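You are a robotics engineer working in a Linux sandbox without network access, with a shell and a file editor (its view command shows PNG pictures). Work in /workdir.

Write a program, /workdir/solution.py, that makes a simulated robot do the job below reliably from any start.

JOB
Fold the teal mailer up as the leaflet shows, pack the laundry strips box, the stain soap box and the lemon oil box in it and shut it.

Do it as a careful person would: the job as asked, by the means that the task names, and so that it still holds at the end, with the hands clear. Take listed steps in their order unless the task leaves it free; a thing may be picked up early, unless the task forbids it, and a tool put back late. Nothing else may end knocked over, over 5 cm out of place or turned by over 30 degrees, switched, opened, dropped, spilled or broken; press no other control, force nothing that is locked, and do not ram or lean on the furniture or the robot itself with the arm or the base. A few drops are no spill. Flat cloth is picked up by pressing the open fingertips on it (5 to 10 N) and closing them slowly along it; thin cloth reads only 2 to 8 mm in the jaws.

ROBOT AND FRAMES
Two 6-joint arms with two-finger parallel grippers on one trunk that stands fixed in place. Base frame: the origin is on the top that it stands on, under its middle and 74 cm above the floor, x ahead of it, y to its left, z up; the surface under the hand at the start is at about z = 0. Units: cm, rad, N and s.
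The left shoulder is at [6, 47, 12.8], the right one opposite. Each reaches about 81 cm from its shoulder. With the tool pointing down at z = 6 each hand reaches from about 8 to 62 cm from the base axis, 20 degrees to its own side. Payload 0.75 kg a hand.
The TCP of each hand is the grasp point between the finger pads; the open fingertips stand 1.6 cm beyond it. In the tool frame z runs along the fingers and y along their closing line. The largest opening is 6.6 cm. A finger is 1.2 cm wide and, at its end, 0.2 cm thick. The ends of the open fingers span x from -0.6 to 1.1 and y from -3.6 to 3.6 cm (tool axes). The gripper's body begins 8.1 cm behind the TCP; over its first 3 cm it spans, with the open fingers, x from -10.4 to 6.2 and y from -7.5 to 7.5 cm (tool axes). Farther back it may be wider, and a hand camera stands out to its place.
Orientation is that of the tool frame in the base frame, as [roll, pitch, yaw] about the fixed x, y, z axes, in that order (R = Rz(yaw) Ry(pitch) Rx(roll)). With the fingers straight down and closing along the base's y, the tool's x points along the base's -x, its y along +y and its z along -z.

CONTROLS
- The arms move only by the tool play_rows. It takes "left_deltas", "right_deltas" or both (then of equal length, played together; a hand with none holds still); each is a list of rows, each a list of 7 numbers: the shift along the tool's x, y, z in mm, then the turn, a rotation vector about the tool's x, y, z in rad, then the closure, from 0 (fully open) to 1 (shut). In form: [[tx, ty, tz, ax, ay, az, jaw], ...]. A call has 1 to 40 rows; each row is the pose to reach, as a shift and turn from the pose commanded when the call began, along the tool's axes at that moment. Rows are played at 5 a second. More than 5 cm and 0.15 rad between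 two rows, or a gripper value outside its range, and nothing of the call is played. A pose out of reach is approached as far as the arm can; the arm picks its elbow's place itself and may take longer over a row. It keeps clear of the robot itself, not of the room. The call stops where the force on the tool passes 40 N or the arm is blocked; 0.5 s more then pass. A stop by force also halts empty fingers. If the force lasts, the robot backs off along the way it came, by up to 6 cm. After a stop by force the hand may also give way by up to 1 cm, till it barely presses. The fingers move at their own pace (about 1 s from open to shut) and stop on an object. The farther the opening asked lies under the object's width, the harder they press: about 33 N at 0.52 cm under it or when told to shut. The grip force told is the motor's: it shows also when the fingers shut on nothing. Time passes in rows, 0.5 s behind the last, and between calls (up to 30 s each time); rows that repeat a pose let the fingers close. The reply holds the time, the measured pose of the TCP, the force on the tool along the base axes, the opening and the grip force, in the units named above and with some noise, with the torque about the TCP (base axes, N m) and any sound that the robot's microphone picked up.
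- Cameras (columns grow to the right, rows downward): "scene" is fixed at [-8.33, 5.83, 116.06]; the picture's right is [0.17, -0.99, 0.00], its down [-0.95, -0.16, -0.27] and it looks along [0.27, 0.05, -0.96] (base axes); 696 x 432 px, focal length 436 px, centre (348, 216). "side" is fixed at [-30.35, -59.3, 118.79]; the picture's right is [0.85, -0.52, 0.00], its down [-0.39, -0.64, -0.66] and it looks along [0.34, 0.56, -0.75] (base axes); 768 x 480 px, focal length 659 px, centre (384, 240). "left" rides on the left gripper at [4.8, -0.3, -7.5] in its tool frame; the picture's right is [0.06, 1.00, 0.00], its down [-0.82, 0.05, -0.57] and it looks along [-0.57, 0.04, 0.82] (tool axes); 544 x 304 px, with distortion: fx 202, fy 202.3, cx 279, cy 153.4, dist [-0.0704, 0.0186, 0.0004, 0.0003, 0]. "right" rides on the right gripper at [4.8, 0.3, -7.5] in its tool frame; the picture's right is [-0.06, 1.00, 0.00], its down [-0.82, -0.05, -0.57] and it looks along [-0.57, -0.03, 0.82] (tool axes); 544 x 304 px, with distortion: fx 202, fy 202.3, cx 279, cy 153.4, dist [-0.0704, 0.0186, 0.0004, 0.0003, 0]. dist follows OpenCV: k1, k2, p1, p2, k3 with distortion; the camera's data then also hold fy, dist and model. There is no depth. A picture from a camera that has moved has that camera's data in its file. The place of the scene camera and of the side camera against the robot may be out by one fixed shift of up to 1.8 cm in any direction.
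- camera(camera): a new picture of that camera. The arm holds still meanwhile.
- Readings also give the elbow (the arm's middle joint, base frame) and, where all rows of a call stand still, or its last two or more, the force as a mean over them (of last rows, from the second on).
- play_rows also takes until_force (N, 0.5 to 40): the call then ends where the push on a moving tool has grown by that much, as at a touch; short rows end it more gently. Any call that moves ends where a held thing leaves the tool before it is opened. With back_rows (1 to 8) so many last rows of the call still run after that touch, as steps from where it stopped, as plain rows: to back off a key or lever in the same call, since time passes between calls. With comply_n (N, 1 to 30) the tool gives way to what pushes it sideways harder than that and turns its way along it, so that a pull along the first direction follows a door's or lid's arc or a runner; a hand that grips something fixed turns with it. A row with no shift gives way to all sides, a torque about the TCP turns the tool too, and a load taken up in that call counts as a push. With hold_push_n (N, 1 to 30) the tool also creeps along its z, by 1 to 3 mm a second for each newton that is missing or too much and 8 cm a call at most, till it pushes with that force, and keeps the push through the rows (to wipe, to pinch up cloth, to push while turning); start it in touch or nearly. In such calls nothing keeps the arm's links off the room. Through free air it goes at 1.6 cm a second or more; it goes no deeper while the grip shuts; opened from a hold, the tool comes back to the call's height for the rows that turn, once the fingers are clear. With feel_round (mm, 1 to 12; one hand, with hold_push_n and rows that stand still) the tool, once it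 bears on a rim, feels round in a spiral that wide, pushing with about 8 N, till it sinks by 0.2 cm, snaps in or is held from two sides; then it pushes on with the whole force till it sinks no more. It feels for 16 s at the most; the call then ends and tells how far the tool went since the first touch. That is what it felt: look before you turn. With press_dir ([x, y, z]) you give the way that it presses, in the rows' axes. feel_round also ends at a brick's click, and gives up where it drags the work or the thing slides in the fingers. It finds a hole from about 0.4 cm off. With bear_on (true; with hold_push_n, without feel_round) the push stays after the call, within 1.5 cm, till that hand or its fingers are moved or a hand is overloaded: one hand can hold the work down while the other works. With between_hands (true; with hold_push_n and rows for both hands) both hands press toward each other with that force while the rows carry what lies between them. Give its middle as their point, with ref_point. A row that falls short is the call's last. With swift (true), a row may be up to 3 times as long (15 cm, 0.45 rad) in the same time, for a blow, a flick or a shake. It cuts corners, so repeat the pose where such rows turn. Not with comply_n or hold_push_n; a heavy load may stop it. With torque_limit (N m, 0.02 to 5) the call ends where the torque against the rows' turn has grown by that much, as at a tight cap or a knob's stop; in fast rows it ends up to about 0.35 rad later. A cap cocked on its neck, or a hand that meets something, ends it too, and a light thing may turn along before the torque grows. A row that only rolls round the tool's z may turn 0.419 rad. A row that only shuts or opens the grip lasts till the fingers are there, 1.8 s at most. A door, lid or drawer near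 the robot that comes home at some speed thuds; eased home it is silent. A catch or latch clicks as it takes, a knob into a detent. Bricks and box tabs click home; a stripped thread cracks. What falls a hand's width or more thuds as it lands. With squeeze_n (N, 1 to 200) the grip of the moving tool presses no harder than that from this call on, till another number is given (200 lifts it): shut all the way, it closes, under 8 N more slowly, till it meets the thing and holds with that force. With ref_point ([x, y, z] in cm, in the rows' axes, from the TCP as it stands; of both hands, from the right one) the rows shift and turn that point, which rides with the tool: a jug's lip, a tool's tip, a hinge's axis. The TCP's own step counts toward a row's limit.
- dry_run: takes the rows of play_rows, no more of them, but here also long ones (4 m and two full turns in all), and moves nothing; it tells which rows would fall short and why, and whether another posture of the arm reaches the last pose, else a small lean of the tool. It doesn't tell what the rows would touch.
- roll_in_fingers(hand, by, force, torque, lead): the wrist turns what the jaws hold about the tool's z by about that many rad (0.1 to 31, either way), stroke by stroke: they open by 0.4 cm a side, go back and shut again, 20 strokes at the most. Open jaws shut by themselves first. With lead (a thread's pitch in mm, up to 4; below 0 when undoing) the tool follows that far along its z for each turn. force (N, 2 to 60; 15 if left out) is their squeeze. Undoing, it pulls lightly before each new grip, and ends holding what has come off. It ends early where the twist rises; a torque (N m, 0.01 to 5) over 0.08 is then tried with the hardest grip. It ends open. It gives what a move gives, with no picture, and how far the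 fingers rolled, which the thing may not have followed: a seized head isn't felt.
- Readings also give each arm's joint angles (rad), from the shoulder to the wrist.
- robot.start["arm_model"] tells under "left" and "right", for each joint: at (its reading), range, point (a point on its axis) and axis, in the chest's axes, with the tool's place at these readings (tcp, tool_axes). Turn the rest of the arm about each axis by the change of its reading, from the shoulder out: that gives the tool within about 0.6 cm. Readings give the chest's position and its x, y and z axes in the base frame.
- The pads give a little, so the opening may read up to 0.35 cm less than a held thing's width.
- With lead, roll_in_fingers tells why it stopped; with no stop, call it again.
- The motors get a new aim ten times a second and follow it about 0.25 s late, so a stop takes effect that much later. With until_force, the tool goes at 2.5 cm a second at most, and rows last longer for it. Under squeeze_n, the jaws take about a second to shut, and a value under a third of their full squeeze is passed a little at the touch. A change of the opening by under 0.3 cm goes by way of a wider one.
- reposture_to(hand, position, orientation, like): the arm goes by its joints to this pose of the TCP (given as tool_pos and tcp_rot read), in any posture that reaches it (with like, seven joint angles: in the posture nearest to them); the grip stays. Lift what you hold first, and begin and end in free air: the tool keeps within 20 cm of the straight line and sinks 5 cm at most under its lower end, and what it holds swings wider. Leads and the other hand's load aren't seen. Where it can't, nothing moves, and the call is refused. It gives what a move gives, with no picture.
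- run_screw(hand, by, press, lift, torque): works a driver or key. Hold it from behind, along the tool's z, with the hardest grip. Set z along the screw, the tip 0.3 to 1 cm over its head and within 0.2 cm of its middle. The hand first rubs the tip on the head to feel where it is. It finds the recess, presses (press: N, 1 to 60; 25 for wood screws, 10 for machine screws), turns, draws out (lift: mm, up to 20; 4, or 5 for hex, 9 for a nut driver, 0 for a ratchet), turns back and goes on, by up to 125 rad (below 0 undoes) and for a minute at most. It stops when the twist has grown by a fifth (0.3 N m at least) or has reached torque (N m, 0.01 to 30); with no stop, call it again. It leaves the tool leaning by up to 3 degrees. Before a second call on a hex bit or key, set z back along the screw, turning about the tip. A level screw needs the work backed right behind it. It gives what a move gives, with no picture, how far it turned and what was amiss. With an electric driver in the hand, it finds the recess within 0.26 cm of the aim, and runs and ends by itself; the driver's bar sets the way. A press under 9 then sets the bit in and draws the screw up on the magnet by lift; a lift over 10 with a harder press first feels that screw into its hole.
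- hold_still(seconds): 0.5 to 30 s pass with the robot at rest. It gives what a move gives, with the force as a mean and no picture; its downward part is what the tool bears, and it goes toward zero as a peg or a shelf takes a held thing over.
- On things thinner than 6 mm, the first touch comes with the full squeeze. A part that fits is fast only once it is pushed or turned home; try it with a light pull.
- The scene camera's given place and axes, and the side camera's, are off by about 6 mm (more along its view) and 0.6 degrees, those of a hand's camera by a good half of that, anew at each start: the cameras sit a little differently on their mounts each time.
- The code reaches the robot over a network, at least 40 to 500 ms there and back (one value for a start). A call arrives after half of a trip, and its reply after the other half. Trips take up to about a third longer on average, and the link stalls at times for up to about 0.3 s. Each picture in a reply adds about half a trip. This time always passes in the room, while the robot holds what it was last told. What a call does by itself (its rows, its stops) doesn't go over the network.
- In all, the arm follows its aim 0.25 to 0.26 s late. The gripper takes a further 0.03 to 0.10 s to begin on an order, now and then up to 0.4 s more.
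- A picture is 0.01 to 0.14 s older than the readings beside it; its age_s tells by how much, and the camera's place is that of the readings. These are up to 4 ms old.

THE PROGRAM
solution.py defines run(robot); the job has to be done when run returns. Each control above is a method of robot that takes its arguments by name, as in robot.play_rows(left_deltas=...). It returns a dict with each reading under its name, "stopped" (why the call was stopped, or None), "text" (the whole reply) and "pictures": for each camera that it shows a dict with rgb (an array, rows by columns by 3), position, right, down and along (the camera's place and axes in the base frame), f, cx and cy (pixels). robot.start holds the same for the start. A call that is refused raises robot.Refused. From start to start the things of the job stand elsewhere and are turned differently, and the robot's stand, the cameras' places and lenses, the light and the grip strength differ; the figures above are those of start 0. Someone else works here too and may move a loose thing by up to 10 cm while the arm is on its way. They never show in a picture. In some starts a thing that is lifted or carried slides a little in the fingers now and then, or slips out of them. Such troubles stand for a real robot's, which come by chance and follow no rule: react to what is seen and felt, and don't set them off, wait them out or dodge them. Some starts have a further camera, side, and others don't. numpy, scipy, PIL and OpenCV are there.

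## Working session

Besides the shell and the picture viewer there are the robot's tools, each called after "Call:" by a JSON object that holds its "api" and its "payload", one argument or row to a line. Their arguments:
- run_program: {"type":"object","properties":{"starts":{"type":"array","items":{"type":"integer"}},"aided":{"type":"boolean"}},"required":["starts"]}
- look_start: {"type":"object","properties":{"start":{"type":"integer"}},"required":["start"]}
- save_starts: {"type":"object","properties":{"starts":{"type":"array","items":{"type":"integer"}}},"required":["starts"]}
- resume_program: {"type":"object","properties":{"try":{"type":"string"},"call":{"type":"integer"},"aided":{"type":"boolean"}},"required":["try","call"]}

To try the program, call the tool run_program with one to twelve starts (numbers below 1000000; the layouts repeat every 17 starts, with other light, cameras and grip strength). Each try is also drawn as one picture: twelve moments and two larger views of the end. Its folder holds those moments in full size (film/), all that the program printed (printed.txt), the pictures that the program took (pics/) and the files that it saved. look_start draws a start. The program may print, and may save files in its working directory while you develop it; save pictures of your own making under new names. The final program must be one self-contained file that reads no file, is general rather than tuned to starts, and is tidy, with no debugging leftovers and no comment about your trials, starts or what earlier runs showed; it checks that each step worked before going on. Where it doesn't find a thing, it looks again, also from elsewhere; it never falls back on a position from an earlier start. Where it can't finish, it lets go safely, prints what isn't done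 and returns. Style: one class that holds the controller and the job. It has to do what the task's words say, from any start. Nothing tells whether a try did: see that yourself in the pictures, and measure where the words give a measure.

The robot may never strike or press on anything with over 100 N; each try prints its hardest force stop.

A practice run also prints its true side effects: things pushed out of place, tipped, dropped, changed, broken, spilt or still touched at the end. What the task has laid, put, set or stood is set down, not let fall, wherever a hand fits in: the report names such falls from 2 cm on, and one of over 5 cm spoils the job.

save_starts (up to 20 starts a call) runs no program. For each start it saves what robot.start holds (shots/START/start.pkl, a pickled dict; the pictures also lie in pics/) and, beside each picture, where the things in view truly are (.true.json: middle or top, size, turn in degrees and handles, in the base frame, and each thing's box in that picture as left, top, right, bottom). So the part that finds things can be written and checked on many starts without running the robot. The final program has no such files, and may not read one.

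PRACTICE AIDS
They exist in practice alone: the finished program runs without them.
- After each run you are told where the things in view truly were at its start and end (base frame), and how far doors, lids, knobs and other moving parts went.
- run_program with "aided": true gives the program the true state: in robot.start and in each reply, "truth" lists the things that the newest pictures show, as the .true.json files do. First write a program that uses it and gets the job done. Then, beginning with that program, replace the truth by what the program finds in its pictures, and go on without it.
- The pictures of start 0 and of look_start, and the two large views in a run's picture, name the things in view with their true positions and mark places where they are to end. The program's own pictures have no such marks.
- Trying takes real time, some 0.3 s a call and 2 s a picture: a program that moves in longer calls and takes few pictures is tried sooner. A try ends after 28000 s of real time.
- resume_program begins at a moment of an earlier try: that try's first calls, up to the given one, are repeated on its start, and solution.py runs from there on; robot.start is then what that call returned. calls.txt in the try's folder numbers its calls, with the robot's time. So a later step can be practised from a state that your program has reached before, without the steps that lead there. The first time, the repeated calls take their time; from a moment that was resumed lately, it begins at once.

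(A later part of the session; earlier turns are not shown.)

```bash
cd /workdir; cat src/e_fold.py
```

```text
    # -------------------------------------------------------------------------------- the folding

    def pursue(self, step, done, *unsure, tries=5):
        """Repeats a step until the pictures show that it has taken."""
        for attempt in range(tries):
            try:
                step(attempt)
                self.let_go()
                self.look(*unsure)
            except self.snags as snag:
                print(f'Starting the step afresh: {snag}')
                self.let_go()
                self.look_again(*unsure)
            if done():
                return
        raise RuntimeError(f'it did not take in {tries} tries')

    def survey(self):
        """Finds the blank, learns the robot's errors and the free room, and pulls the blank into the open."""
        view = self.find_blank()
        self.scene_eye = view['stand'][0]
        self.ahead = 1 if sin(self.place[2]) < 0 else -1
        self.note_bare_table([view])
        self.map_room(trusted=False)
        self.calibrate(3, (2.5, 1.8, 1.2, .7, .5))
        self.map_room()
        self.hand_at = dict(zip(SIDES, ('right', 'left')[::self.ahead]))
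        self.pursue(lambda _: self.arrange(self.prising), lambda: self.plan(*self.prising(), .8)[0] is None)
        self.calibrate(4, (1.5, 1, .7, .5))
        for name in BOXES:
            self.spot(name, [view for view, _ in self.survey_views[-3:] if view['camera'] == 'scene'], True)
        self.map_room()
        self.look()

    def prising(self):
        """Ways to push against the edge of the flat front wall with one fingertip and to tip it up by friction.

        The other hand presses on the base in line with the push, on the side of the farther arm.
        """
        card, ways = self.card(), []
        tree, u = cKDTree(card), 7 * max(SIDES, key=lambda side: length(SHOULDER[self.hand_at[side]] - self.place * (1, 1, 0)))
        for side, flip, lean, slant in product(SIDES, SIDES, (76, 62), (0, 15, -15, 30)):
            at = partial(section(vec(u, -HALF_V, 0), V, flip), opening=4., finger=1, slant=side * slant)
            down = at(vec(-FRONT_WALL - .5, 0), lean)
            arc = [at(on_wall(angle, FRONT_WALL - .2) - (0, MID), lean + .5 * angle) for angle in range(2, 63, 3)]
            ways.append(self.way(side, [[moved(down, 9 * UP)], [down], arc], tree, abs(slant) / 100 + (76 - lean) / 100))
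        return ways, self.presses([(side, u, 2.5) for side in SIDES], card), card

    def prise_front(self):
        """The flat blank offers no grip until its front wall stands off the table."""
        def step(attempt):
            (hand, (_, (down,), arc), *_), _ = self.set_up(self.prising, 20)
            self.work(hand, [moved(down, .7 * UP)], step=2)
            down = moved(down, self.bear_down(hand, [down], 4))
            radial = unit(np.array([PANELS['front'][1] - pose[0] for pose in arc]) * (0, 1, 1))
            self.work(hand, [moved(down, .8 * V)], push=4, thrust=2 * V, step=.2)
            self.work(hand, [moved(down, .5 * V)], push=4, thrust=9 * V)
            self.work(hand, arc, thrust=9 * radial)
            self.work(hand, [moved(arc[-1], -2 * radial[-1])], step=.5)
            self.angle['front'] = 20.

        self.pursue(step, lambda: self.angle['front'] > 12, self.between('front', 0, 50), tries=8)

    def swinging(self):
        """Ways to swing the base up over the held lid by its front wall, which creases the back wall."""
        hinge, swings = PANELS['back'][1], np.linspace(0, 130, 24)
        bends = np.interp(swings, (0, 60, 95, 130), (max(self.angle['front'], 46), 20, -10, -30))
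        flat = self.card({'back': 0})
        clouds = [flat]
        for swing, bend in zip(swings[::2], bends[::2]):
            moving = self.card({'front': bend}, ['back', 'lid', 'tuck', *product(('wing', 'back ear'), SIDES)])
            clouds.append(hinge + (moving - hinge) @ turn(U, swing))
        shape, tree, ways = np.concatenate(clouds), cKDTree(flat), []
        for side, u, flip, slant in product(SIDES, (2.5, -2.5, 5, -5), SIDES, (0, 15, 30, -15, -30)):
            at = partial(section(vec(u, -HALF_V, 0), V, flip), slant=side * slant)
            stages, entry = self.scoop(at, self.angle['front'])
            ways.append(self.way(side, stages + [
                [swung(at(on_wall(bend, 4.1), bend), hinge, U, -swing) for swing, bend in zip(swings, bends)],
                [at(on_wall(angle, 4.1), angle) for angle in np.linspace(entry, 128, 18)]], tree,
                abs(slant) / 300 + abs(u) / 25))
        return ways, self.presses([(side, 5 * side, v) for side in SIDES for v in (19, 23)], shape), shape

    def raise_back(self):
        def step(_):
            ajar = self.angle['back'] > 8            # pressing the lid down would then tip the base up
            (hand, (_, scoop, swing, fold), *_), hold = self.set_up(self.swinging, 0 if ajar else 12)
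            self.work(hand, scoop)
            self.pinch(hand)
            if ajar:
                self.take_hold(hold, 12)
            self.work(hand, swing + swing[:11:-1])
            self.withdraw(hold.hand, 16)
            self.angle['back'], self.known['lid'] = 50., 2.
            self.work(hand, swing[12::-1] + fold + fold[:4:-1])
            self.angle['front'] = 63.

        self.pursue(step, lambda: self.angle['back'] > 35, self.between('back', 0, 75), self.between('front', 0, 90))

    def flattening(self, top):
        """Ways to push the front wall far inward with shut fingers, while the other hand holds the base."""
        first, card, ways = self.angle['front'] - 22, self.card(), []
        tree = cKDTree(self.card(without=['front', *product(['front ear'], SIDES)]))
        for side, flip, slant in product(SIDES, SIDES, (20, 10)):
            pose = section(vec(side * 2.2, -HALF_V, 0), V, flip)
            arc = [pose(on_wall(angle, np.interp(angle, (90, 125), (4.8, 5.6)), .3), np.clip(angle - 30, 48, 85),
                        slant=side * slant) for angle in np.r_[np.linspace(first, 132, 14), np.linspace(135, top, 18)]]
            ways.append(self.way(side, [[moved(arc[0], (0, -3, 7))], [moved(arc[0], -2 * V)], arc], tree,
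                                 (20 - slant) / 200))
        shape = np.concatenate([card] + [self.card({'front': angle}) for angle in (90, 120, 150)])
        return ways, self.presses([(side, 7 * side, 2.8) for side in SIDES], shape), card

    def raise_front(self):
        """Card springs back, so the wall is folded far over until it rests upright."""
        def step(attempt):
            (hand, (_, near, arc), *_), _ = self.set_up(lambda: self.flattening(174 + 3 * attempt), 16)
            self.work(hand, near + arc)
            self.work(hand, arc[:13:-3] + arc[13:3:-1] + [moved(arc[4], (0, -2, 2))])
            self.angle['front'] = 85.

        self.pursue(step, lambda: self.angle['front'] > 83, self.between('front', 40, 105),
                    *(self.between(('front ear', side), -55, 15) for side in SIDES), tries=4)

    def sweeping(self, end, side, top):
        """Ways to sweep a corner ear round its crease with shut fingers."""
        sign, wall = (1, self.angle['back']) if end == 'back' else (-1, min(self.angle['front'], 78))
        up, inward = vec(0, sign * cos(wall), sin(wall)), vec(0, -sign * sin(wall), cos(wall))
        centre = vec(side * EAR_HINGE, sign * HALF_V, MID) + 3.2 * up
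        card, ways = cKDTree(self.card(without=[(end + ' ear', side)])), []
        for flip in SIDES:
            arc = []
            for angle in np.linspace(-25 if end == 'back' else -65, top, 23):
                if end == 'back':
                    fingers = -slope(90 - side * (90 + np.interp(angle, (45, top), (-5, 65))),
                                     np.interp(angle, (10, 65, top), (38, 60, 52)))
                    camera = -UP
                else:
                    fingers = vec(-.2 * side, np.interp(angle, (60, top), (.35, 0)), -1)
                    camera = vec(.3 * side, 1, 0)
                arc.append((centre + 4.2 * (side * cos(angle) * U + sin(angle) * inward),
                            tool(fingers, flip * camera), 0.))
            away = [*arc[:-9:-1], moved(arc[-8], 3 * side * U), moved(arc[-8], (6 * side, 0, 3))]
            ways.append(self.way(side, [[moved(arc[0], 3 * UP, back=7)], [moved(arc[0], back=4)] + arc + away],
                                 card, (flip < 0) / 10))
        if -side in self.latched:
            return ways, self.wall_holds([-side]), self.card()
        return ways, self.front_holds([-side], 7, self.angle['front'], 92 if sign > 0 else wall), self.card()

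    def fold_ear(self, end, side):
        ear = end + ' ear', side

        def step(attempt):
            work, hold = self.set_up(lambda: self.sweeping(end, side, 170 + 3 * attempt))
            self.work(work.hand, work.stages[1], step=1.2)
            self.work(hold.hand, hold.stages[-1][-1:])
            self.angle[ear] = 83.

        self.pursue(step, lambda: self.angle[ear] > 68, self.between(ear, -55, 110), tries=4)

    def rolling(self, side):
        """Ways to raise a side wall and to roll its inner wall over the ears, down to the slots.

        A wall that is still straight is raised from below; one that has a roof is straddled.
        """
        pose = section(vec(side * HALF_U, -1.3, 0), -side * U, side)
        walls = list(product(('outer', 'top', 'inner'), [side]))
        raised, bent = self.angle[walls[0]], self.angle[walls[1]] + self.angle[walls[2]]

        def lifting(outer):
            rolled = np.interp(outer, (15, 40), (0, 10))
            steep = max(outer + rolled, 64)
            point = (on_inner_wall(outer, rolled / 2, rolled, INNER_WALL) + .25 * outside(steep)
                     - np.interp(outer, (15, 45, 88), (2.6, 2.8, 4.2)) * along(steep))
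            return pose(point, 40, np.interp(outer, (45, 88), (0, 5.5)), -1)

        def straddling(outer, rolled):
            point = .17 * outside(outer + rolled) + on_inner_wall(
                outer, np.interp(rolled, (12, 110, 150, 165, 180), (6, 104, 100, 85, 65)), rolled,
                np.interp(rolled, (30, 100, 125, 150), (2.5, 3.8, 3.8, 5.7)))
            across = point - np.minimum(on_wall(outer, 5.75, .2), (np.inf, point[1]))
            elevation = max(40, atan2(*across))
            return pose(point, elevation, max(length(across), 5.5 * (rolled <= 50)), -1,
                        -side * np.interp(elevation, (40, 65), (0, 25)))

        if bent < 55:
            rise = [lifting(outer) for outer in np.linspace(max(24, raised - 8), 88, 16)]
            stages, bent = [[moved(rise[0], (4 * side, 0, 5))], [moved(rise[0], 3.5 * side * U), rise[0]]], 12
        else:
            rise = [straddling(outer, bent) for outer in np.linspace(raised, 90, 10)]
            wide = moved(rise[0], opening=WIDE)
            stages = [[moved(wide, back=8)], [wide]]
        stages += [rise, [straddling(90, rolled) for rolled in np.linspace(bent, 180, int(31 - bent / 6))]]
        holds = self.wall_holds([-side]) if -side in self.latched else self.ear_holds(-side)
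        return ([self.way(side, stages, cKDTree(self.card({'back': 91}, walls)))], holds,
                np.r_[self.card(), self.card({'back': 91})])

    def fold_side(self, side):
        """Tilts the mailer to get a finger under the side, rolls it in and drags its tabs home."""
        walls = list(product(('outer', 'top', 'inner'), [side]))
        finished = {(name, side): angle for name, angle in FINISHED.items()}

        def step(attempt):
            for end in ('back', 'front') if self.angle[walls[0]] < 20 else ():
                if self.angle[end + ' ear', side] < 62:
                    self.fold_ear(end, side)
            (hand, (_, under, rise, roll), *_), hold = self.set_up(lambda: self.rolling(side), 6)
            self.angle['back'] = max(self.angle['back'], 80)
            self.glance()
            held = self.pose(hold.hand)
            pivot, axis = placed(vec(-side * 10.4, 0, 0)[None], self.place)[0], turn(UP, self.place[2]) @ V
            tilts = [swung(held, pivot, axis, -side * tilt) for tilt in range(0, 13, 2)]
            if self.angle[walls[0]] < 25:
                self.follow(hold.hand, tilts, 6)
                self.work(hand, under)
                self.follow(hold.hand, tilts[::-1], 6)
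            else:
                self.work(hand, under)
            self.clicked = False
            self.work(hand, rise)
            if hold.stages[3]:
                self.work(hold.hand, hold.stages[3], push=6)
            self.work(hand, roll)
            for squeeze in (8, 11, 14):
                if not self.clicked:
                    self.work(hand, [moved(roll[-1], (.5 + squeeze / 20) * UP, opening=1.3)], step=.4)
                    self.jaws(hand, 0, squeeze=squeeze)
                    self.work(hand, [moved(roll[-1], -.3 * UP, opening=0.)], push=1.4 * squeeze, step=.2)
            self.work(hand, [moved(roll[-1], opening=1.4)])
            self.jaws(hand, 3)
            self.angle.update(finished)

        loose = [dict(zip(walls, angles)) for angles in product(range(0, 91, 6), (5, 36, 50, 80), (0, 20, 45, 66))]
        self.pursue(step, lambda: self.clicked and self.angle[walls[0]] > 80, [dict(zip(walls, FINISHED.values()))] + loose,
                    self.between('back', 40, 96), tries=4)
        self.latched.append(side)
        self.known.update(finished)
        self.angle.update(finished)

    def on_lid(self, angle, pose, pushed=0.):
        """A pose on the lid of the flat blank, carried along to where the lid is at this angle.

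        The back wall has some play, which is taken up as far as the lid is `pushed` forward (0 to 1).
        """
        angles = {**self.angle, 'lid': angle, 'back': pushed * 91 + (1 - pushed) * self.angle['back']}
        rotation, shift = (part[NAMES.index('lid')] for part in panel_frames(angles))
        return rotation @ pose[0] + shift, rotation @ pose[1], pose[2]

    def twisting(self, top):
        """Ways to pinch the tuck flap from the side and to twist it over its crease."""
        card, ways, hinge = cKDTree(self.card(without=['tuck'])), [], PANELS['tuck'][1]
        for side, flip in product(SIDES, SIDES):
            flat = hinge + (5.8 * side, 3.3, 0), tool(vec(-side * cos(40), -sin(40), 0), flip * V), 0.
            grip, *arc = (self.on_lid(self.angle['lid'], swung(flat, hinge, U, angle))
                          for angle in np.linspace(self.angle['tuck'], top, 19))
            ways.append(self.pinches(side, grip, card, arc, (flip < 0) / 10))
        return ways, self.wall_holds(SIDES, [{'tuck': angle} for angle in np.linspace(0, top, 10)]), self.card()

    def crease_tuck(self):
        def step(attempt):
            work, _ = self.set_up(lambda: self.twisting(136 + 4 * attempt))
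            _, near, arc, _ = work.stages
            self.work(work.hand, near, step=2)
            self.pinch(work.hand)
            self.work(work.hand, arc, push=4)
            self.work(work.hand, arc[:9:-1])
            self.angle['tuck'] = 68.

        self.pursue(step, lambda: self.angle['tuck'] > 58, self.between('tuck', -10, 95), self.between('back', 82, 93),
                    tries=4)

    def clamping(self, side):
        """Ways to fold a wing flat against the lid, with one finger behind the lid."""
        pose, arc = section(vec(side * WING_HINGE, LID_HINGE + 6, 0), -side * U, side), []
        for angle in np.linspace(-20, 180, 26):
            point = on_wall(angle, np.interp(angle, (0, 45, 90, 150), (3.4, 4.4, 4.6, 4.2)), .17)
            elevation = np.interp(angle, (10, 80), (-40, 0))
            opening = max(np.interp(angle, (20, 90, 110), (0, 5.6, 0)), (point[1] + .02) / cos(elevation))
            arc.append(self.on_lid(self.angle['lid'] + np.interp(angle, (0, 25, 70, 120), (0, 6, 5, 0)),
                                   pose(point, elevation, opening, -1, 20 * side), np.clip(angle / 15, 0, 1)))
        card = self.card(without=[('wing', side)])
        way = self.way(side, [[moved(arc[0], back=7)], arc], cKDTree(card))
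        return [way], self.wall_holds([-side]), self.card()

    def crease_wing(self, side):
        def step(_):
            work, _ = self.set_up(lambda: self.clamping(side), 10)
            self.work(work.hand, work.stages[1])
            self.jaws(work.hand, 0)
            self.jaws(work.hand, WIDE)
            self.angle['wing', side] = 95.

        self.pursue(step, lambda: self.angle['wing', side] > 82, self.between(('wing', side), -10, 115),
                    self.between('back', 82, 93), self.between('tuck', 35, 85), tries=4)

    def closing(self, top=122):
        """Ways to straddle the edge between lid and tuck flap, to bend the flap in and to bring the lid down.

        The fingers bear far from the edge, so that the flap's spring doesn't push the mailer away.
        """
        lid, tuck, card, ways = self.angle['lid'], self.angle['tuck'], self.card(), []
        tree = cKDTree(self.card(without=['lid', 'tuck', *product(['wing'], SIDES)]))
        for side, flip, slant in product(SIDES, SIDES, (20, 8)):
            pose = section(vec(0, TUCK_HINGE, 0), -V, flip)

            def at(lid, tuck, share=0):
                """The hand tips over on the lid until, at a share of 1, it is off the flap."""
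                on_lid = vec(np.interp(tuck, (50, 90, 120), (2, 3.9, 6.3)), -.02)
                across = on_lid - on_wall(tuck, 4.3, .17)
                return self.on_lid(lid, pose(on_lid, (1 - share) * atan2(*-across) - share * 88,
                                             min(WIDE, length(across) + 3 * share), 1, -side * slant))

            wide, bent = moved(at(lid, tuck), opening=WIDE), np.interp(lid, (0, 55), (10, 52))
            ways.append(self.way(side, [
                [moved(wide, back=8)],
                [wide] + [at(*angles) for angles in np.linspace((lid, tuck), (bent, top), 10)],
                [at(angle, top) for angle in np.linspace(bent, 68, 14)],
                [at(68 + 9 * share, top, share) for share in np.linspace(0, 1, 8)]
                + [at(angle, top, 1) for angle in np.linspace(77, 92, 6)]], tree,
                (20 - slant) / 100 + (flip != side) / 10))
        return ways, [], card

    def shut_lid(self):
        def step(_):
            (hand, (_, bend, lower, press), *_), = self.set_up(self.closing)
            self.known.pop('lid', None)
            self.work(hand, bend + lower + press)
            self.work(hand, press[-1:], push=12)
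            self.follow(hand, [moved(self.pose(hand), 5 * UP)])
            self.angle.update({'lid': 90., 'tuck': 90.})

        ajar = [{'lid': lid, 'tuck': tuck} for lid, tuck in product(range(0, 70, 4), range(20, 80, 8))]
        tucked = [{'lid': lid, 'tuck': np.interp(lid, (68, 80, 92), (103, 97, 88))} for lid in range(68, 93, 2)]
        self.pursue(step, lambda: self.angle['lid'] > 86, ajar + tucked, tries=4)
```

```bash
cd /workdir; cat src/f_pack.py; cat dev/debug.py; cat dev/x_prise.py; cat build.sh
```

```text
    # -------------------------------------------------------------------------------- the packing

    def spot(self, name, views, anywhere):
        """Looks for a box near where it was last seen, or all over the table; tells whether it shows."""
        centre, span = (vec(6 + 24 * self.ahead, 0), 45) if anywhere else (self.boxes[name], 13)
        box, score = max((self.find_box(name, [view], centre, span, .4, [BOARD_TOP]) for view in views),
                         key=lambda option: option[1])
        if score > .5:
            self.boxes[name] = box
        return score > .5

    def seek(self, name):
        """Looks for a box with all cameras, from new places too while it doesn't show."""
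        for attempt in range(8):
            if attempt:
                target = np.r_[self.boxes.get(name, next(iter(self.boxes.values()), self.place))[:2], 0]
                hand = HANDS[(int(target[1] < 0) + (attempt in (3, 6))) % 2]
                postures = self.random.choice(self.viewpoints(hand, target, (30, 40), (55, 75))[0], 6)
                self.transit(hand, postures[np.argmin(length(postures - self.aim[hand]))], WIDE)
            views = [self.shoot(camera) for camera in ('scene', *HANDS)]
            if (name in self.boxes and self.spot(name, views, False)
                    or (attempt > 1 or name not in self.boxes) and self.spot(name, views, True)):
                return self.boxes[name]
        raise RuntimeError('the box was not found')

    @staticmethod
    def box_grip(name, x, y, yaw, floor, slant):
        """Pose that holds a box across its width, with the camera toward `yaw`."""
        return vec(x, y, floor + BOXES[name].grip), tool(slope(yaw, slant - 90), slope(yaw, 0)), 0.

    def pick_paths(self, name, slant):
        """Hovering and gripping pose over a box, both ways round."""
        (x, y, yaw, top), size = self.boxes[name], BOXES[name].size
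        return [[moved(self.box_grip(name, x, y, yaw + half, top - size[2], slant), rise * UP,
                       opening=min(WIDE, size[1] + 2.2)) for rise in (10, 0)] for half in (0, 180)]

    def pick_path(self, hand, name, slant):
        """The easier way round to pick a box, and its slack."""
        return max(((path, self.posture(hand, path)[1]) for path in self.pick_paths(name, slant)),
                   key=lambda option: option[1])

    def pick(self, hand, name, slant):
        """Comes down on a box, following it with the hand's camera, and grips it; gives the grip's pose."""
        self.approach(hand, self.pick_path(hand, name, slant)[0])
        self.engaged.append(hand)
        for looks in range(5):
            guess = self.boxes[name]
            box, score = self.find_box(name, [self.shoot(hand)], guess, 3, .12, (0, BOARD_TOP))
            if score < .5:
                raise InterruptedError('the box does not show under the hand')
            self.boxes[name] = box
            grip = min((path[1] for path in self.pick_paths(name, slant)),
                       key=lambda pose: abs(pose[1] - self.pose(hand)[1]).sum())
            if looks and length((box - guess)[:2]) < .5:
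                break
            self.follow(hand, [moved(grip, 4 * UP)], step=2)
        self.follow(hand, [moved(grip, 2.5 * UP), grip], step=.8)
        if forward(hand, self.joints(hand))[0][2] > grip[0][2] + .55:
            raise InterruptedError('a finger came down on something')
        self.jaws(hand, 0, squeeze=20)
        if not self.holds(hand, name):
            raise InterruptedError('the box is not square in the fingers')
        return moved(grip, opening=0.)

    def holds(self, hand, name):
        return self.opening[hand] < .1 and abs(self.width(hand) - BOXES[name].size[1] + .15) < .4

    def in_mailer(self, box):
        """A box's u, v and its turn from the mailer's v axis."""
        u, v, _ = self.unplaced(box[:3])
        return vec(u, v, (box[2] - self.place[2]) % 180 - 90)

    def vacancy(self, name):
        """Where across the mailer a box goes, and the height of what it is to lie on."""
        def gap(u):
            return min((abs(u - at) - BOXES[other].size[:2] @ abs(vec(sin(yaw), cos(yaw))) / 2
                        for other, (at, _, yaw) in self.packed.items()), default=np.inf) - box.size[1] / 2

        box = BOXES[name]
        u = box.u if box.lean else max(np.arange(-2, 2, .1), key=gap)
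        return u, 2 * MID + (1.7 if gap(u) < .15 else 0)

    def berth(self, name, slant, v=BOX_V):
        """Path down into the mailer; the outer boxes lean so that the hand keeps off the side walls."""
        (u, floor), box = self.vacancy(name), BOXES[name]
        level = self.box_grip(name, u, v, 90, floor + .05, slant)
        down = swung(level, vec(u - np.sign(box.lean) * box.size[1] / 2, 0, floor), V, -box.lean)
        return [[moved(level, (-u / 3, -2, 10.5))], [moved(down, (0, -.8, 8)), moved(down, 2.5 * UP)], [down]]

    def placing(self, name):
        """Ways to set a box down in the mailer with a grip that can also pick it."""
        card, ways = self.card(), []
        for side, slant in product(SIDES, (15, 28)):
            stages = [[moved(pose, opening=BOXES[name].size[1]) for pose in stage] for stage in self.berth(name, slant)]
            way = self.way(side, stages, cKDTree(card))
            ways.append(way._replace(margin=min(way.margin, self.pick_path(way.hand, name, slant)[1] / 12)))
        return ways, [], card

    def carry(self, hand, name, slant):
        """Takes the gripped box to the mailer, sees how it sits in the fingers by then, and sets it down."""
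        box, (u, floor) = BOXES[name], self.vacancy(name)
        self.approach(hand, self.on_table(sum(self.berth(name, slant), [])))
        self.glance()
        tip = forward(hand, self.joints(hand))[0]
        held, score = self.find_box(name, [self.shoot(hand)], tip, 2, .12, tip[2] - box.grip - vec(0, .3, .6))
        slid = self.in_mailer(held)[1] - self.unplaced(tip)[1] if score > .5 else 0
        (over,), near, down = self.berth(name, slant, BOX_V - slid)
        self.work(hand, near, fragile=True)
        self.work(hand, down, step=.5, fragile=True)
        self.jaws(hand, box.size[1] + (.8 if box.lean else .4))
        self.boxes[name] = np.r_[placed(vec(u, BOX_V, 0)[None], self.place)[0, :2], self.place[2] + 90, floor]
        self.work(hand, [moved(pose, opening=self.opening[hand]) for pose in near[::-1]] + [moved(over, opening=WIDE)])
        self.engaged.remove(hand)
        self.glance()
        lying, score = self.find_box(name, [self.shoot(hand)], self.boxes[name], 3, .12, [floor])
        if score > .4:
            self.packed[name] = self.in_mailer(lying)

    def put_back(self, hand, name, grip):
        """After a mishap: lowers the box to where it was picked, or notes where it left the fingers."""
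        self.reposture(hand, self.joints(hand))
        point, rotation, _ = self.pose(hand)
        if self.holds(hand, name):
            self.follow(hand, [(np.maximum(point, (-np.inf, -np.inf, 11)), rotation, 0.)], fragile=True)
            self.approach(hand, [moved(grip, 10 * UP), grip])
            self.follow(hand, [grip], step=.8, fragile=True)
        else:
            self.boxes[name][:2] = point[:2]

    def pack(self, name):
        room = self.room

        def step(_):
            box = self.seek(name)
            if (abs(self.in_mailer(box)[:2]) < (HALF_U, HALF_V)).all():
                self.packed[name] = self.in_mailer(box)
                return
            self.room = np.minimum(room, length(ROOM_POINTS - (*box[:2], 0)) - 6)
            way, = self.arrange(lambda: self.placing(name))
            self.room = room
            hand, slant = way.hand, 90 + np.degrees(np.arcsin(way.stages[0][0][1][2, 2]))
            self.make_room(way)
            grip = self.pick(hand, name, slant)
            try:
                self.follow(hand, [moved(grip, 10 * UP)], fragile=True)
                self.carry(hand, name, slant)
            except self.snags:
                self.put_back(hand, name, grip)
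                raise

        self.pursue(step, lambda: name in self.packed, tries=7)
        self.room = room

    # ------------------------------------------------------------------------------ the whole job

    def steps(self):
        names = {1: 'right', -1: 'left'}
        return [('find the blank and pull it into the open', self.survey),
                ('lift the front wall off the table', self.prise_front),
                ('raise the back wall', self.raise_back),
                ('raise the front wall', self.raise_front),
                *((f'fold in the {names[side]} {end} ear', partial(self.fold_ear, end, side))
                  for side in SIDES for end in ('back', 'front')),
                *((f'fold the {names[side]} side wall', partial(self.fold_side, side)) for side in SIDES),
                *((f'pack the {name} box', partial(self.pack, name)) for name in BOXES),
                ('fold the tuck flap', self.crease_tuck),
                *((f'fold the {names[side]} wing', partial(self.crease_wing, side)) for side in SIDES),
                ('shut the lid', self.shut_lid)]

    def run(self):
        steps = self.steps()
        for number, (_, step) in enumerate(steps):
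            try:
                step()
            except (RuntimeError, *self.snags) as failure:
                self.let_go()
                print(f'Stopped, since {failure}. Not done:', '; '.join(what for what, _ in steps[number:]))
                return
        print('The mailer is folded, packed and shut.')


def run(robot):
    MailerJob(robot).run()
import sys, json, pickle, time, traceback, os, builtins
sys.path.insert(0,'/workdir/dev')
import importlib, job
from job import *
np.set_printoptions(precision=2,suppress=True,linewidth=170)
LONG={'front':'front wall','back':'back wall','lid':'lid','tuck':'tuck flap'}; SH={'front':'F','back':'B','lid':'Lid','tuck':'Tk'}
for s,n in((1,'right'),(-1,'left')):
    c=n[0].upper()
    for k,l,sh in(('outer','outer wall',c+'o'),('top','wall top',c+'t'),('inner','inner wall',c+'i'),('front ear','front ear','e'+c+'F'),('back ear','back ear','e'+c+'B'),('wing','lid wing','w'+c)):
        LONG[k,s]=f'{n} {l}'; SH[k,s]=sh
KEEP=('picture','camera','read')
class Debug(MailerJob):
    def __init__(s,robot,out='log.txt'):
        super().__init__(robot); s.n=0; s.T={}; s.out=open(out,'w'); s.records=[]; s.fresh={}; s.t0=time.process_time(); s.told={}; s.pics=[]; s.calls=[]
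        job.print=s.log
        s.note(robot.start)
    def log(s,*a): builtins.print(s.n,*a,file=s.out,flush=True)
    def note(s,r):
        for t in r.get('truth') or []: s.T[t['name']]=t; s.fresh[t['name']]=t
    def call(s,control,**k):
        try: r=super().call(control,**k)
        except s.robot.Refused as e: s.n+=1; s.log('  REFUSED',control,str(e)[:200]); raise
        s.n+=1; s.note(s.reading); s.calls.append(dict(n=s.n,control=control,reading={kk:v for kk,v in s.reading.items() if kk not in('pictures','text')},aim=dict(s.aim),place=s.place.copy(),errors=s.errors.copy()))
        if r: s.log('  STOP',control,r[:110],[v for kk,v in s.reading.items() if 'out of reach' in kk])
        if s.reading.get('heard'): s.log('  heard',s.reading['heard'])
        return r
    def shoot(s,camera):
        real=s.robot
        class Tap:
            def camera(_,camera):
                r=real.camera(camera=camera); s.note(r); return r
        s.robot=Tap()
        try: v=super().shoot(camera)
        finally: s.robot=real
        s.n+=1; v['n']=s.n
        s.pics.append(dict(n=s.n,camera=camera,read=v['read'],picture={k:x for k,x in v['picture'].items() if k!='rgb'},png=cv2.imencode('.png',v['picture']['rgb'])[1] if CFG.get('png') else None))
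        return v
    def state(s): return dict(place=s.place.copy(),angle=dict(s.angle),errors=s.errors.copy())
    def report(s,tag):
        m=s.fresh.get('teal mailer') or s.T.get('teal mailer'); t=''
        if m:
            d=vec(*m['centre'][:2],m['yaw'])-s.place; d[2]=wrap(d[2]); t=f" off {d[0]:.1f},{d[1]:.1f},{d[2]:.0f}"+(f" tilt {m['tilt']}" if m['tilt'] else '')
        out=[]
        for k,l in LONG.items():
            tr=s.fresh.get('teal mailer '+l); e=s.angle[k]
            if tr and (abs(tr['now']-e)>6 or abs(tr['now']-s.told.get(k,0))>6): out.append(f"{SH[k]}={e:.0f}/{tr['now']:.0f}"); s.told[k]=tr['now']
            elif not tr and abs(e-s.told.get(k,0))>8: out.append(f"{SH[k]}={e:.0f}"); s.told[k]=e
        s.log(tag,f"{s.place[0]:.1f},{s.place[1]:.1f},{s.place[2]:.0f}"+t,' '.join(out))
    def track(s,views,unsure=()):
        rec=dict(ns=[v['n'] for v in views],before=s.state(),unsure=unsure,truth=dict(s.fresh)); s.records.append(rec)
        try: super().track(views,unsure)
        finally:
            rec['after']=s.state(); s.report('look' if not s.engaged and len(s.watching)==2 else ' glance')
            if CFG.get('cheat'):
                for k,l in LONG.items():
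                    tr=s.fresh.get('teal mailer '+l)
                    if tr and abs(tr['now']-s.angle[k])>CFG['cheat']: s.log('  CHEAT',SH[k],f"{s.angle[k]:.0f}->{tr['now']:.0f}"); s.angle[k]=tr['now']
            s.fresh={}
    def fit(s,views,*a,learn=False,**k):
        rec=dict(ns=[v['n'] for v in views],before=s.state(),truth=dict(s.fresh),learn=True)
        r=super().fit(views,*a,learn=learn,**k)
        if learn:
            s.records.append(rec); rec['after']=s.state(); s.report(f'calib {r[0]} {r[1]:.2f}'); s.fresh={}
            if CFG.get('verbose'): s.log('  L',s.errors[:12],'\n    R',s.errors[12:24],'\n    S',s.errors[24:])
        return r
    def free_way(s,hand,*a,**k):
        r=super().free_way(hand,*a,**k)
        if r[1]>.3: s.log(f'  tight transit {hand} {-r[1]:.1f}')
        return r
    def plan(s,works,holds,*a):
        st,ways,ex=super().plan(works,holds,*a); p=s.place if st is None else st
        s.log('  plan','stay' if st is None else st,f'c{ex:.1f}',*[f"{w.hand}#{[id(x) for x in L].index(id(w))}/{len(L)} m{w.margin:.1f} r{s.reach(w,p[None])[0]:.1f}" for w,L in zip(ways,(works,holds))])
        return st,ways,ex
    def take_hold(s,way,push):
        super().take_hold(way,push); s.log('   hold',way.hand[0],way.stages[2][-1][0],way.stages[2][-1][1][:,2],'w',s.width(way.hand),'F',np.round(s.reading[way.hand+'_force']))
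    def slide(s,goal):
        a=s.place; super().slide(goal); s.log('   slid',a,'->',s.place,'for',goal)
    def follow(s,hand,path,push=0,*a,**k):
        super().follow(hand,path,push,*a,**k)
        if CFG.get('verbose'): s.ts(hand)
    def ts(s,hand,tag=''):
        M=turn(UP,s.place[2]); P,R=forward(hand,s.joints(hand))[:2]; a,Ra,_=s.pose(hand)
        s.log('   ',tag,hand[0],np.round((P-s.place*(1,1,0))@M,1),'err',np.round((P-a)@M,2),'r',np.round(Rotation.from_matrix(R@Ra.T).as_rotvec(degrees=True)@M,1),'F',np.round(vec(*s.reading[hand+'_force'])@M),'w',s.width(hand),'g',s.reading[hand+'_gripper_force'],'F=',s.T.get('teal mailer front wall',{}).get('now'),s.T.get('teal mailer',{}).get('centre'),s.T.get('teal mailer',{}).get('yaw'))
    def snap(s,name,*cams):
        ims=[cv2.resize(s.robot.camera(camera=c)['pictures'][c]['rgb'][...,::-1],(544,304)) for c in cams]; s.n+=len(cams); cv2.imwrite(name+'.png',np.hstack(ims))
    def find_box(s,name,views,centre,span,step,floors):
        b,sc=super().find_box(name,views,centre,span,step,floors); t=s.T.get(name+' box')
        if span<5 or CFG.get('verbose'): s.log('  box',name,views[0]['camera'],b,f'{sc:.2f}',*(('off',vec(*t['centre'][:2],t['yaw'],t['foot_top_z'][1])-b) if t else ()))
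        return b,sc
    def save(s,name):
        d={k:v for k,v in s.__dict__.items() if k not in('robot','out','records','pics','calls','reading','survey_views','t0','snags')}
        if d['room'] is not None: d['room']=d['room'].astype(np.float16)
        pickle.dump(d,open(name,'wb'))
    def load(s,name):
        s.__dict__.update(pickle.load(open(name,'rb'))); s.room=s.room.astype(float); s.room=np.pad(s.room,((0,0),(0,0),(0,ROOM_CELLS[2]-s.room.shape[2])),'edge'); s.ahead=1 if s.hand_at[1]=='right' else -1; s.known=s.known if len(s.known)>1 else {'lid':2.*(s.angle['back']>20),**{(k,sd):a for k,a in FINISHED.items() for sd in s.latched}}; s.scene_eye=vec(-8,6,116) if s.scene_eye is None else s.scene_eye
    def steps(s):
        def wrapped(i,what,f):
            def g():
                if i: s.save(f'cp{i:02d}.pkl')
                s.log(f'== {i} {what}  cpu {time.process_time()-s.t0:.0f}')
                f()
            return what,g
        L=[wrapped(i,*x) for i,x in enumerate(super().steps())]
        return L[CFG.get('first',0):CFG.get('last',99)+1]
CFG={}
def main(robot):
    CFG.clear(); CFG.update(json.load(open('/workdir/dev/cfg.json')))
    for job_ in CFG.pop('jobs',[]):
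        run,n=job_['at']; t=[float(l.split()[1]) for l in open(f'/workdir/runs/{run}/calls.txt') if l.split()[0]==str(n)][0]
        if abs(t-robot.start['time_s'])<job_.get('tol',1.5): CFG.update(job_); CFG['load']=f"/workdir/runs/{run}/cp{job_['cp']:02d}.pkl"; CFG.setdefault('first',job_['cp']); CFG['n']=n
    b=Debug(robot)
    try:
        if CFG.get('load'): b.load(CFG['load']); b.n=CFG.get('n',b.n); b.look()
        if CFG.get('exp'): exec(open(CFG['exp']).read(),dict(globals(),b=b))
        else: b.run()
        b.save(f"cp{min(CFG.get('last',98)+1,99):02d}.pkl")
    except Exception: b.log(traceback.format_exc()[-1500:])
    b.log(f'cpu {time.process_time()-b.t0:.0f}')
    pickle.dump((b.records,b.pics,b.calls),open('records.pkl','wb'))
import types
b.__class__=type('D2',(Debug,),{'plan':lambda s,w,h,sh,r,m=(): Debug.plan(s,w,h,sh,r+1,m),'save':lambda s,n:None})
(hand,(_,(down,),arc),*_),hold=b.set_up(b.prising,34)
u=7*np.sign(down[0][0]); side=1 if b.hand_at[1]==hand else -1
flip=1 if section(vec(0,0,0),V,1)(vec(0,0),58)[1][:,0]@down[1][:,0]>0 else -1
def F(): return b.T['teal mailer front wall']['now']
def st():
    M=turn(UP,b.place[2]); P=forward(hand,b.joints(hand))[0]; e=(P-b.pose(hand)[0])@M; f=vec(*b.reading[hand+'_force'])@M
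    return f"[{F():.1f}/{b.T['teal mailer back wall']['now']:.0f} e{e[0]:.2f},{e[1]:.2f},{e[2]:.2f} f{f[1]:.0f},{f[2]:.0f} g{b.reading[hand+'_gripper_force']:.1f}]"
S=((2,5,8,11,14,18),)
for lean,thrust,slant,steps in ((76,30,0,S),(76,24,0,S),(62,30,0,S),(62,24,0,S),(76,30,15,S),(76,30,30,S),(76,30,-15,S),(76,30,0,(range(2,20,3),range(20,40,3),range(41,63,3)))):
  try:
    at=partial(section(vec(u,-HALF_V,0),V,flip),opening=4.,finger=1,slant=side*slant)
    down=at(vec(-FRONT_WALL-.5,0),lean); out=[]
    if b.posture(hand,b.on_table([b_ for b_ in [moved(down,2*UP),down]]))[1]<3: b.log('rise skip',lean,slant); continue
    b.work(hand,[moved(down,2*UP),moved(down,.7*UP)],step=2)
    rise=b.bear_down(hand,[down],6); down=moved(down,rise)
    b.work(hand,[moved(down,.6*V)],push=6,thrust=3*V,step=.2)
    b.work(hand,[moved(down,.7*V)],push=8,thrust=thrust*V); out.append(st())
    for A in steps:
        P=[moved(at(on_wall(a,FRONT_WALL-.2),lean+.5*a),rise-.15*UP) for a in A]
        b.work(hand,P,thrust=thrust*np.array([vec(0,cos(a),-sin(a)) for a in A])); out.append(st())
    b.work(hand,[moved(P[-1],-2*vec(0,cos(A[-1]),-sin(A[-1])))])
    b.log(lean,thrust,slant,f'rise {rise[2]:.2f}',*out,F(),b.T['teal mailer']['centre'][:2],b.T['teal mailer']['yaw'],b.reading[hold.hand+'_force'])
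  except InterruptedError as e: b.log('Error',e); b.reposture(hand,b.joints(hand))
#!/bin/bash
cd /workdir; cat src/[a-f]_*.py > dev/job.py; python3 -m py_compile dev/job.py
```

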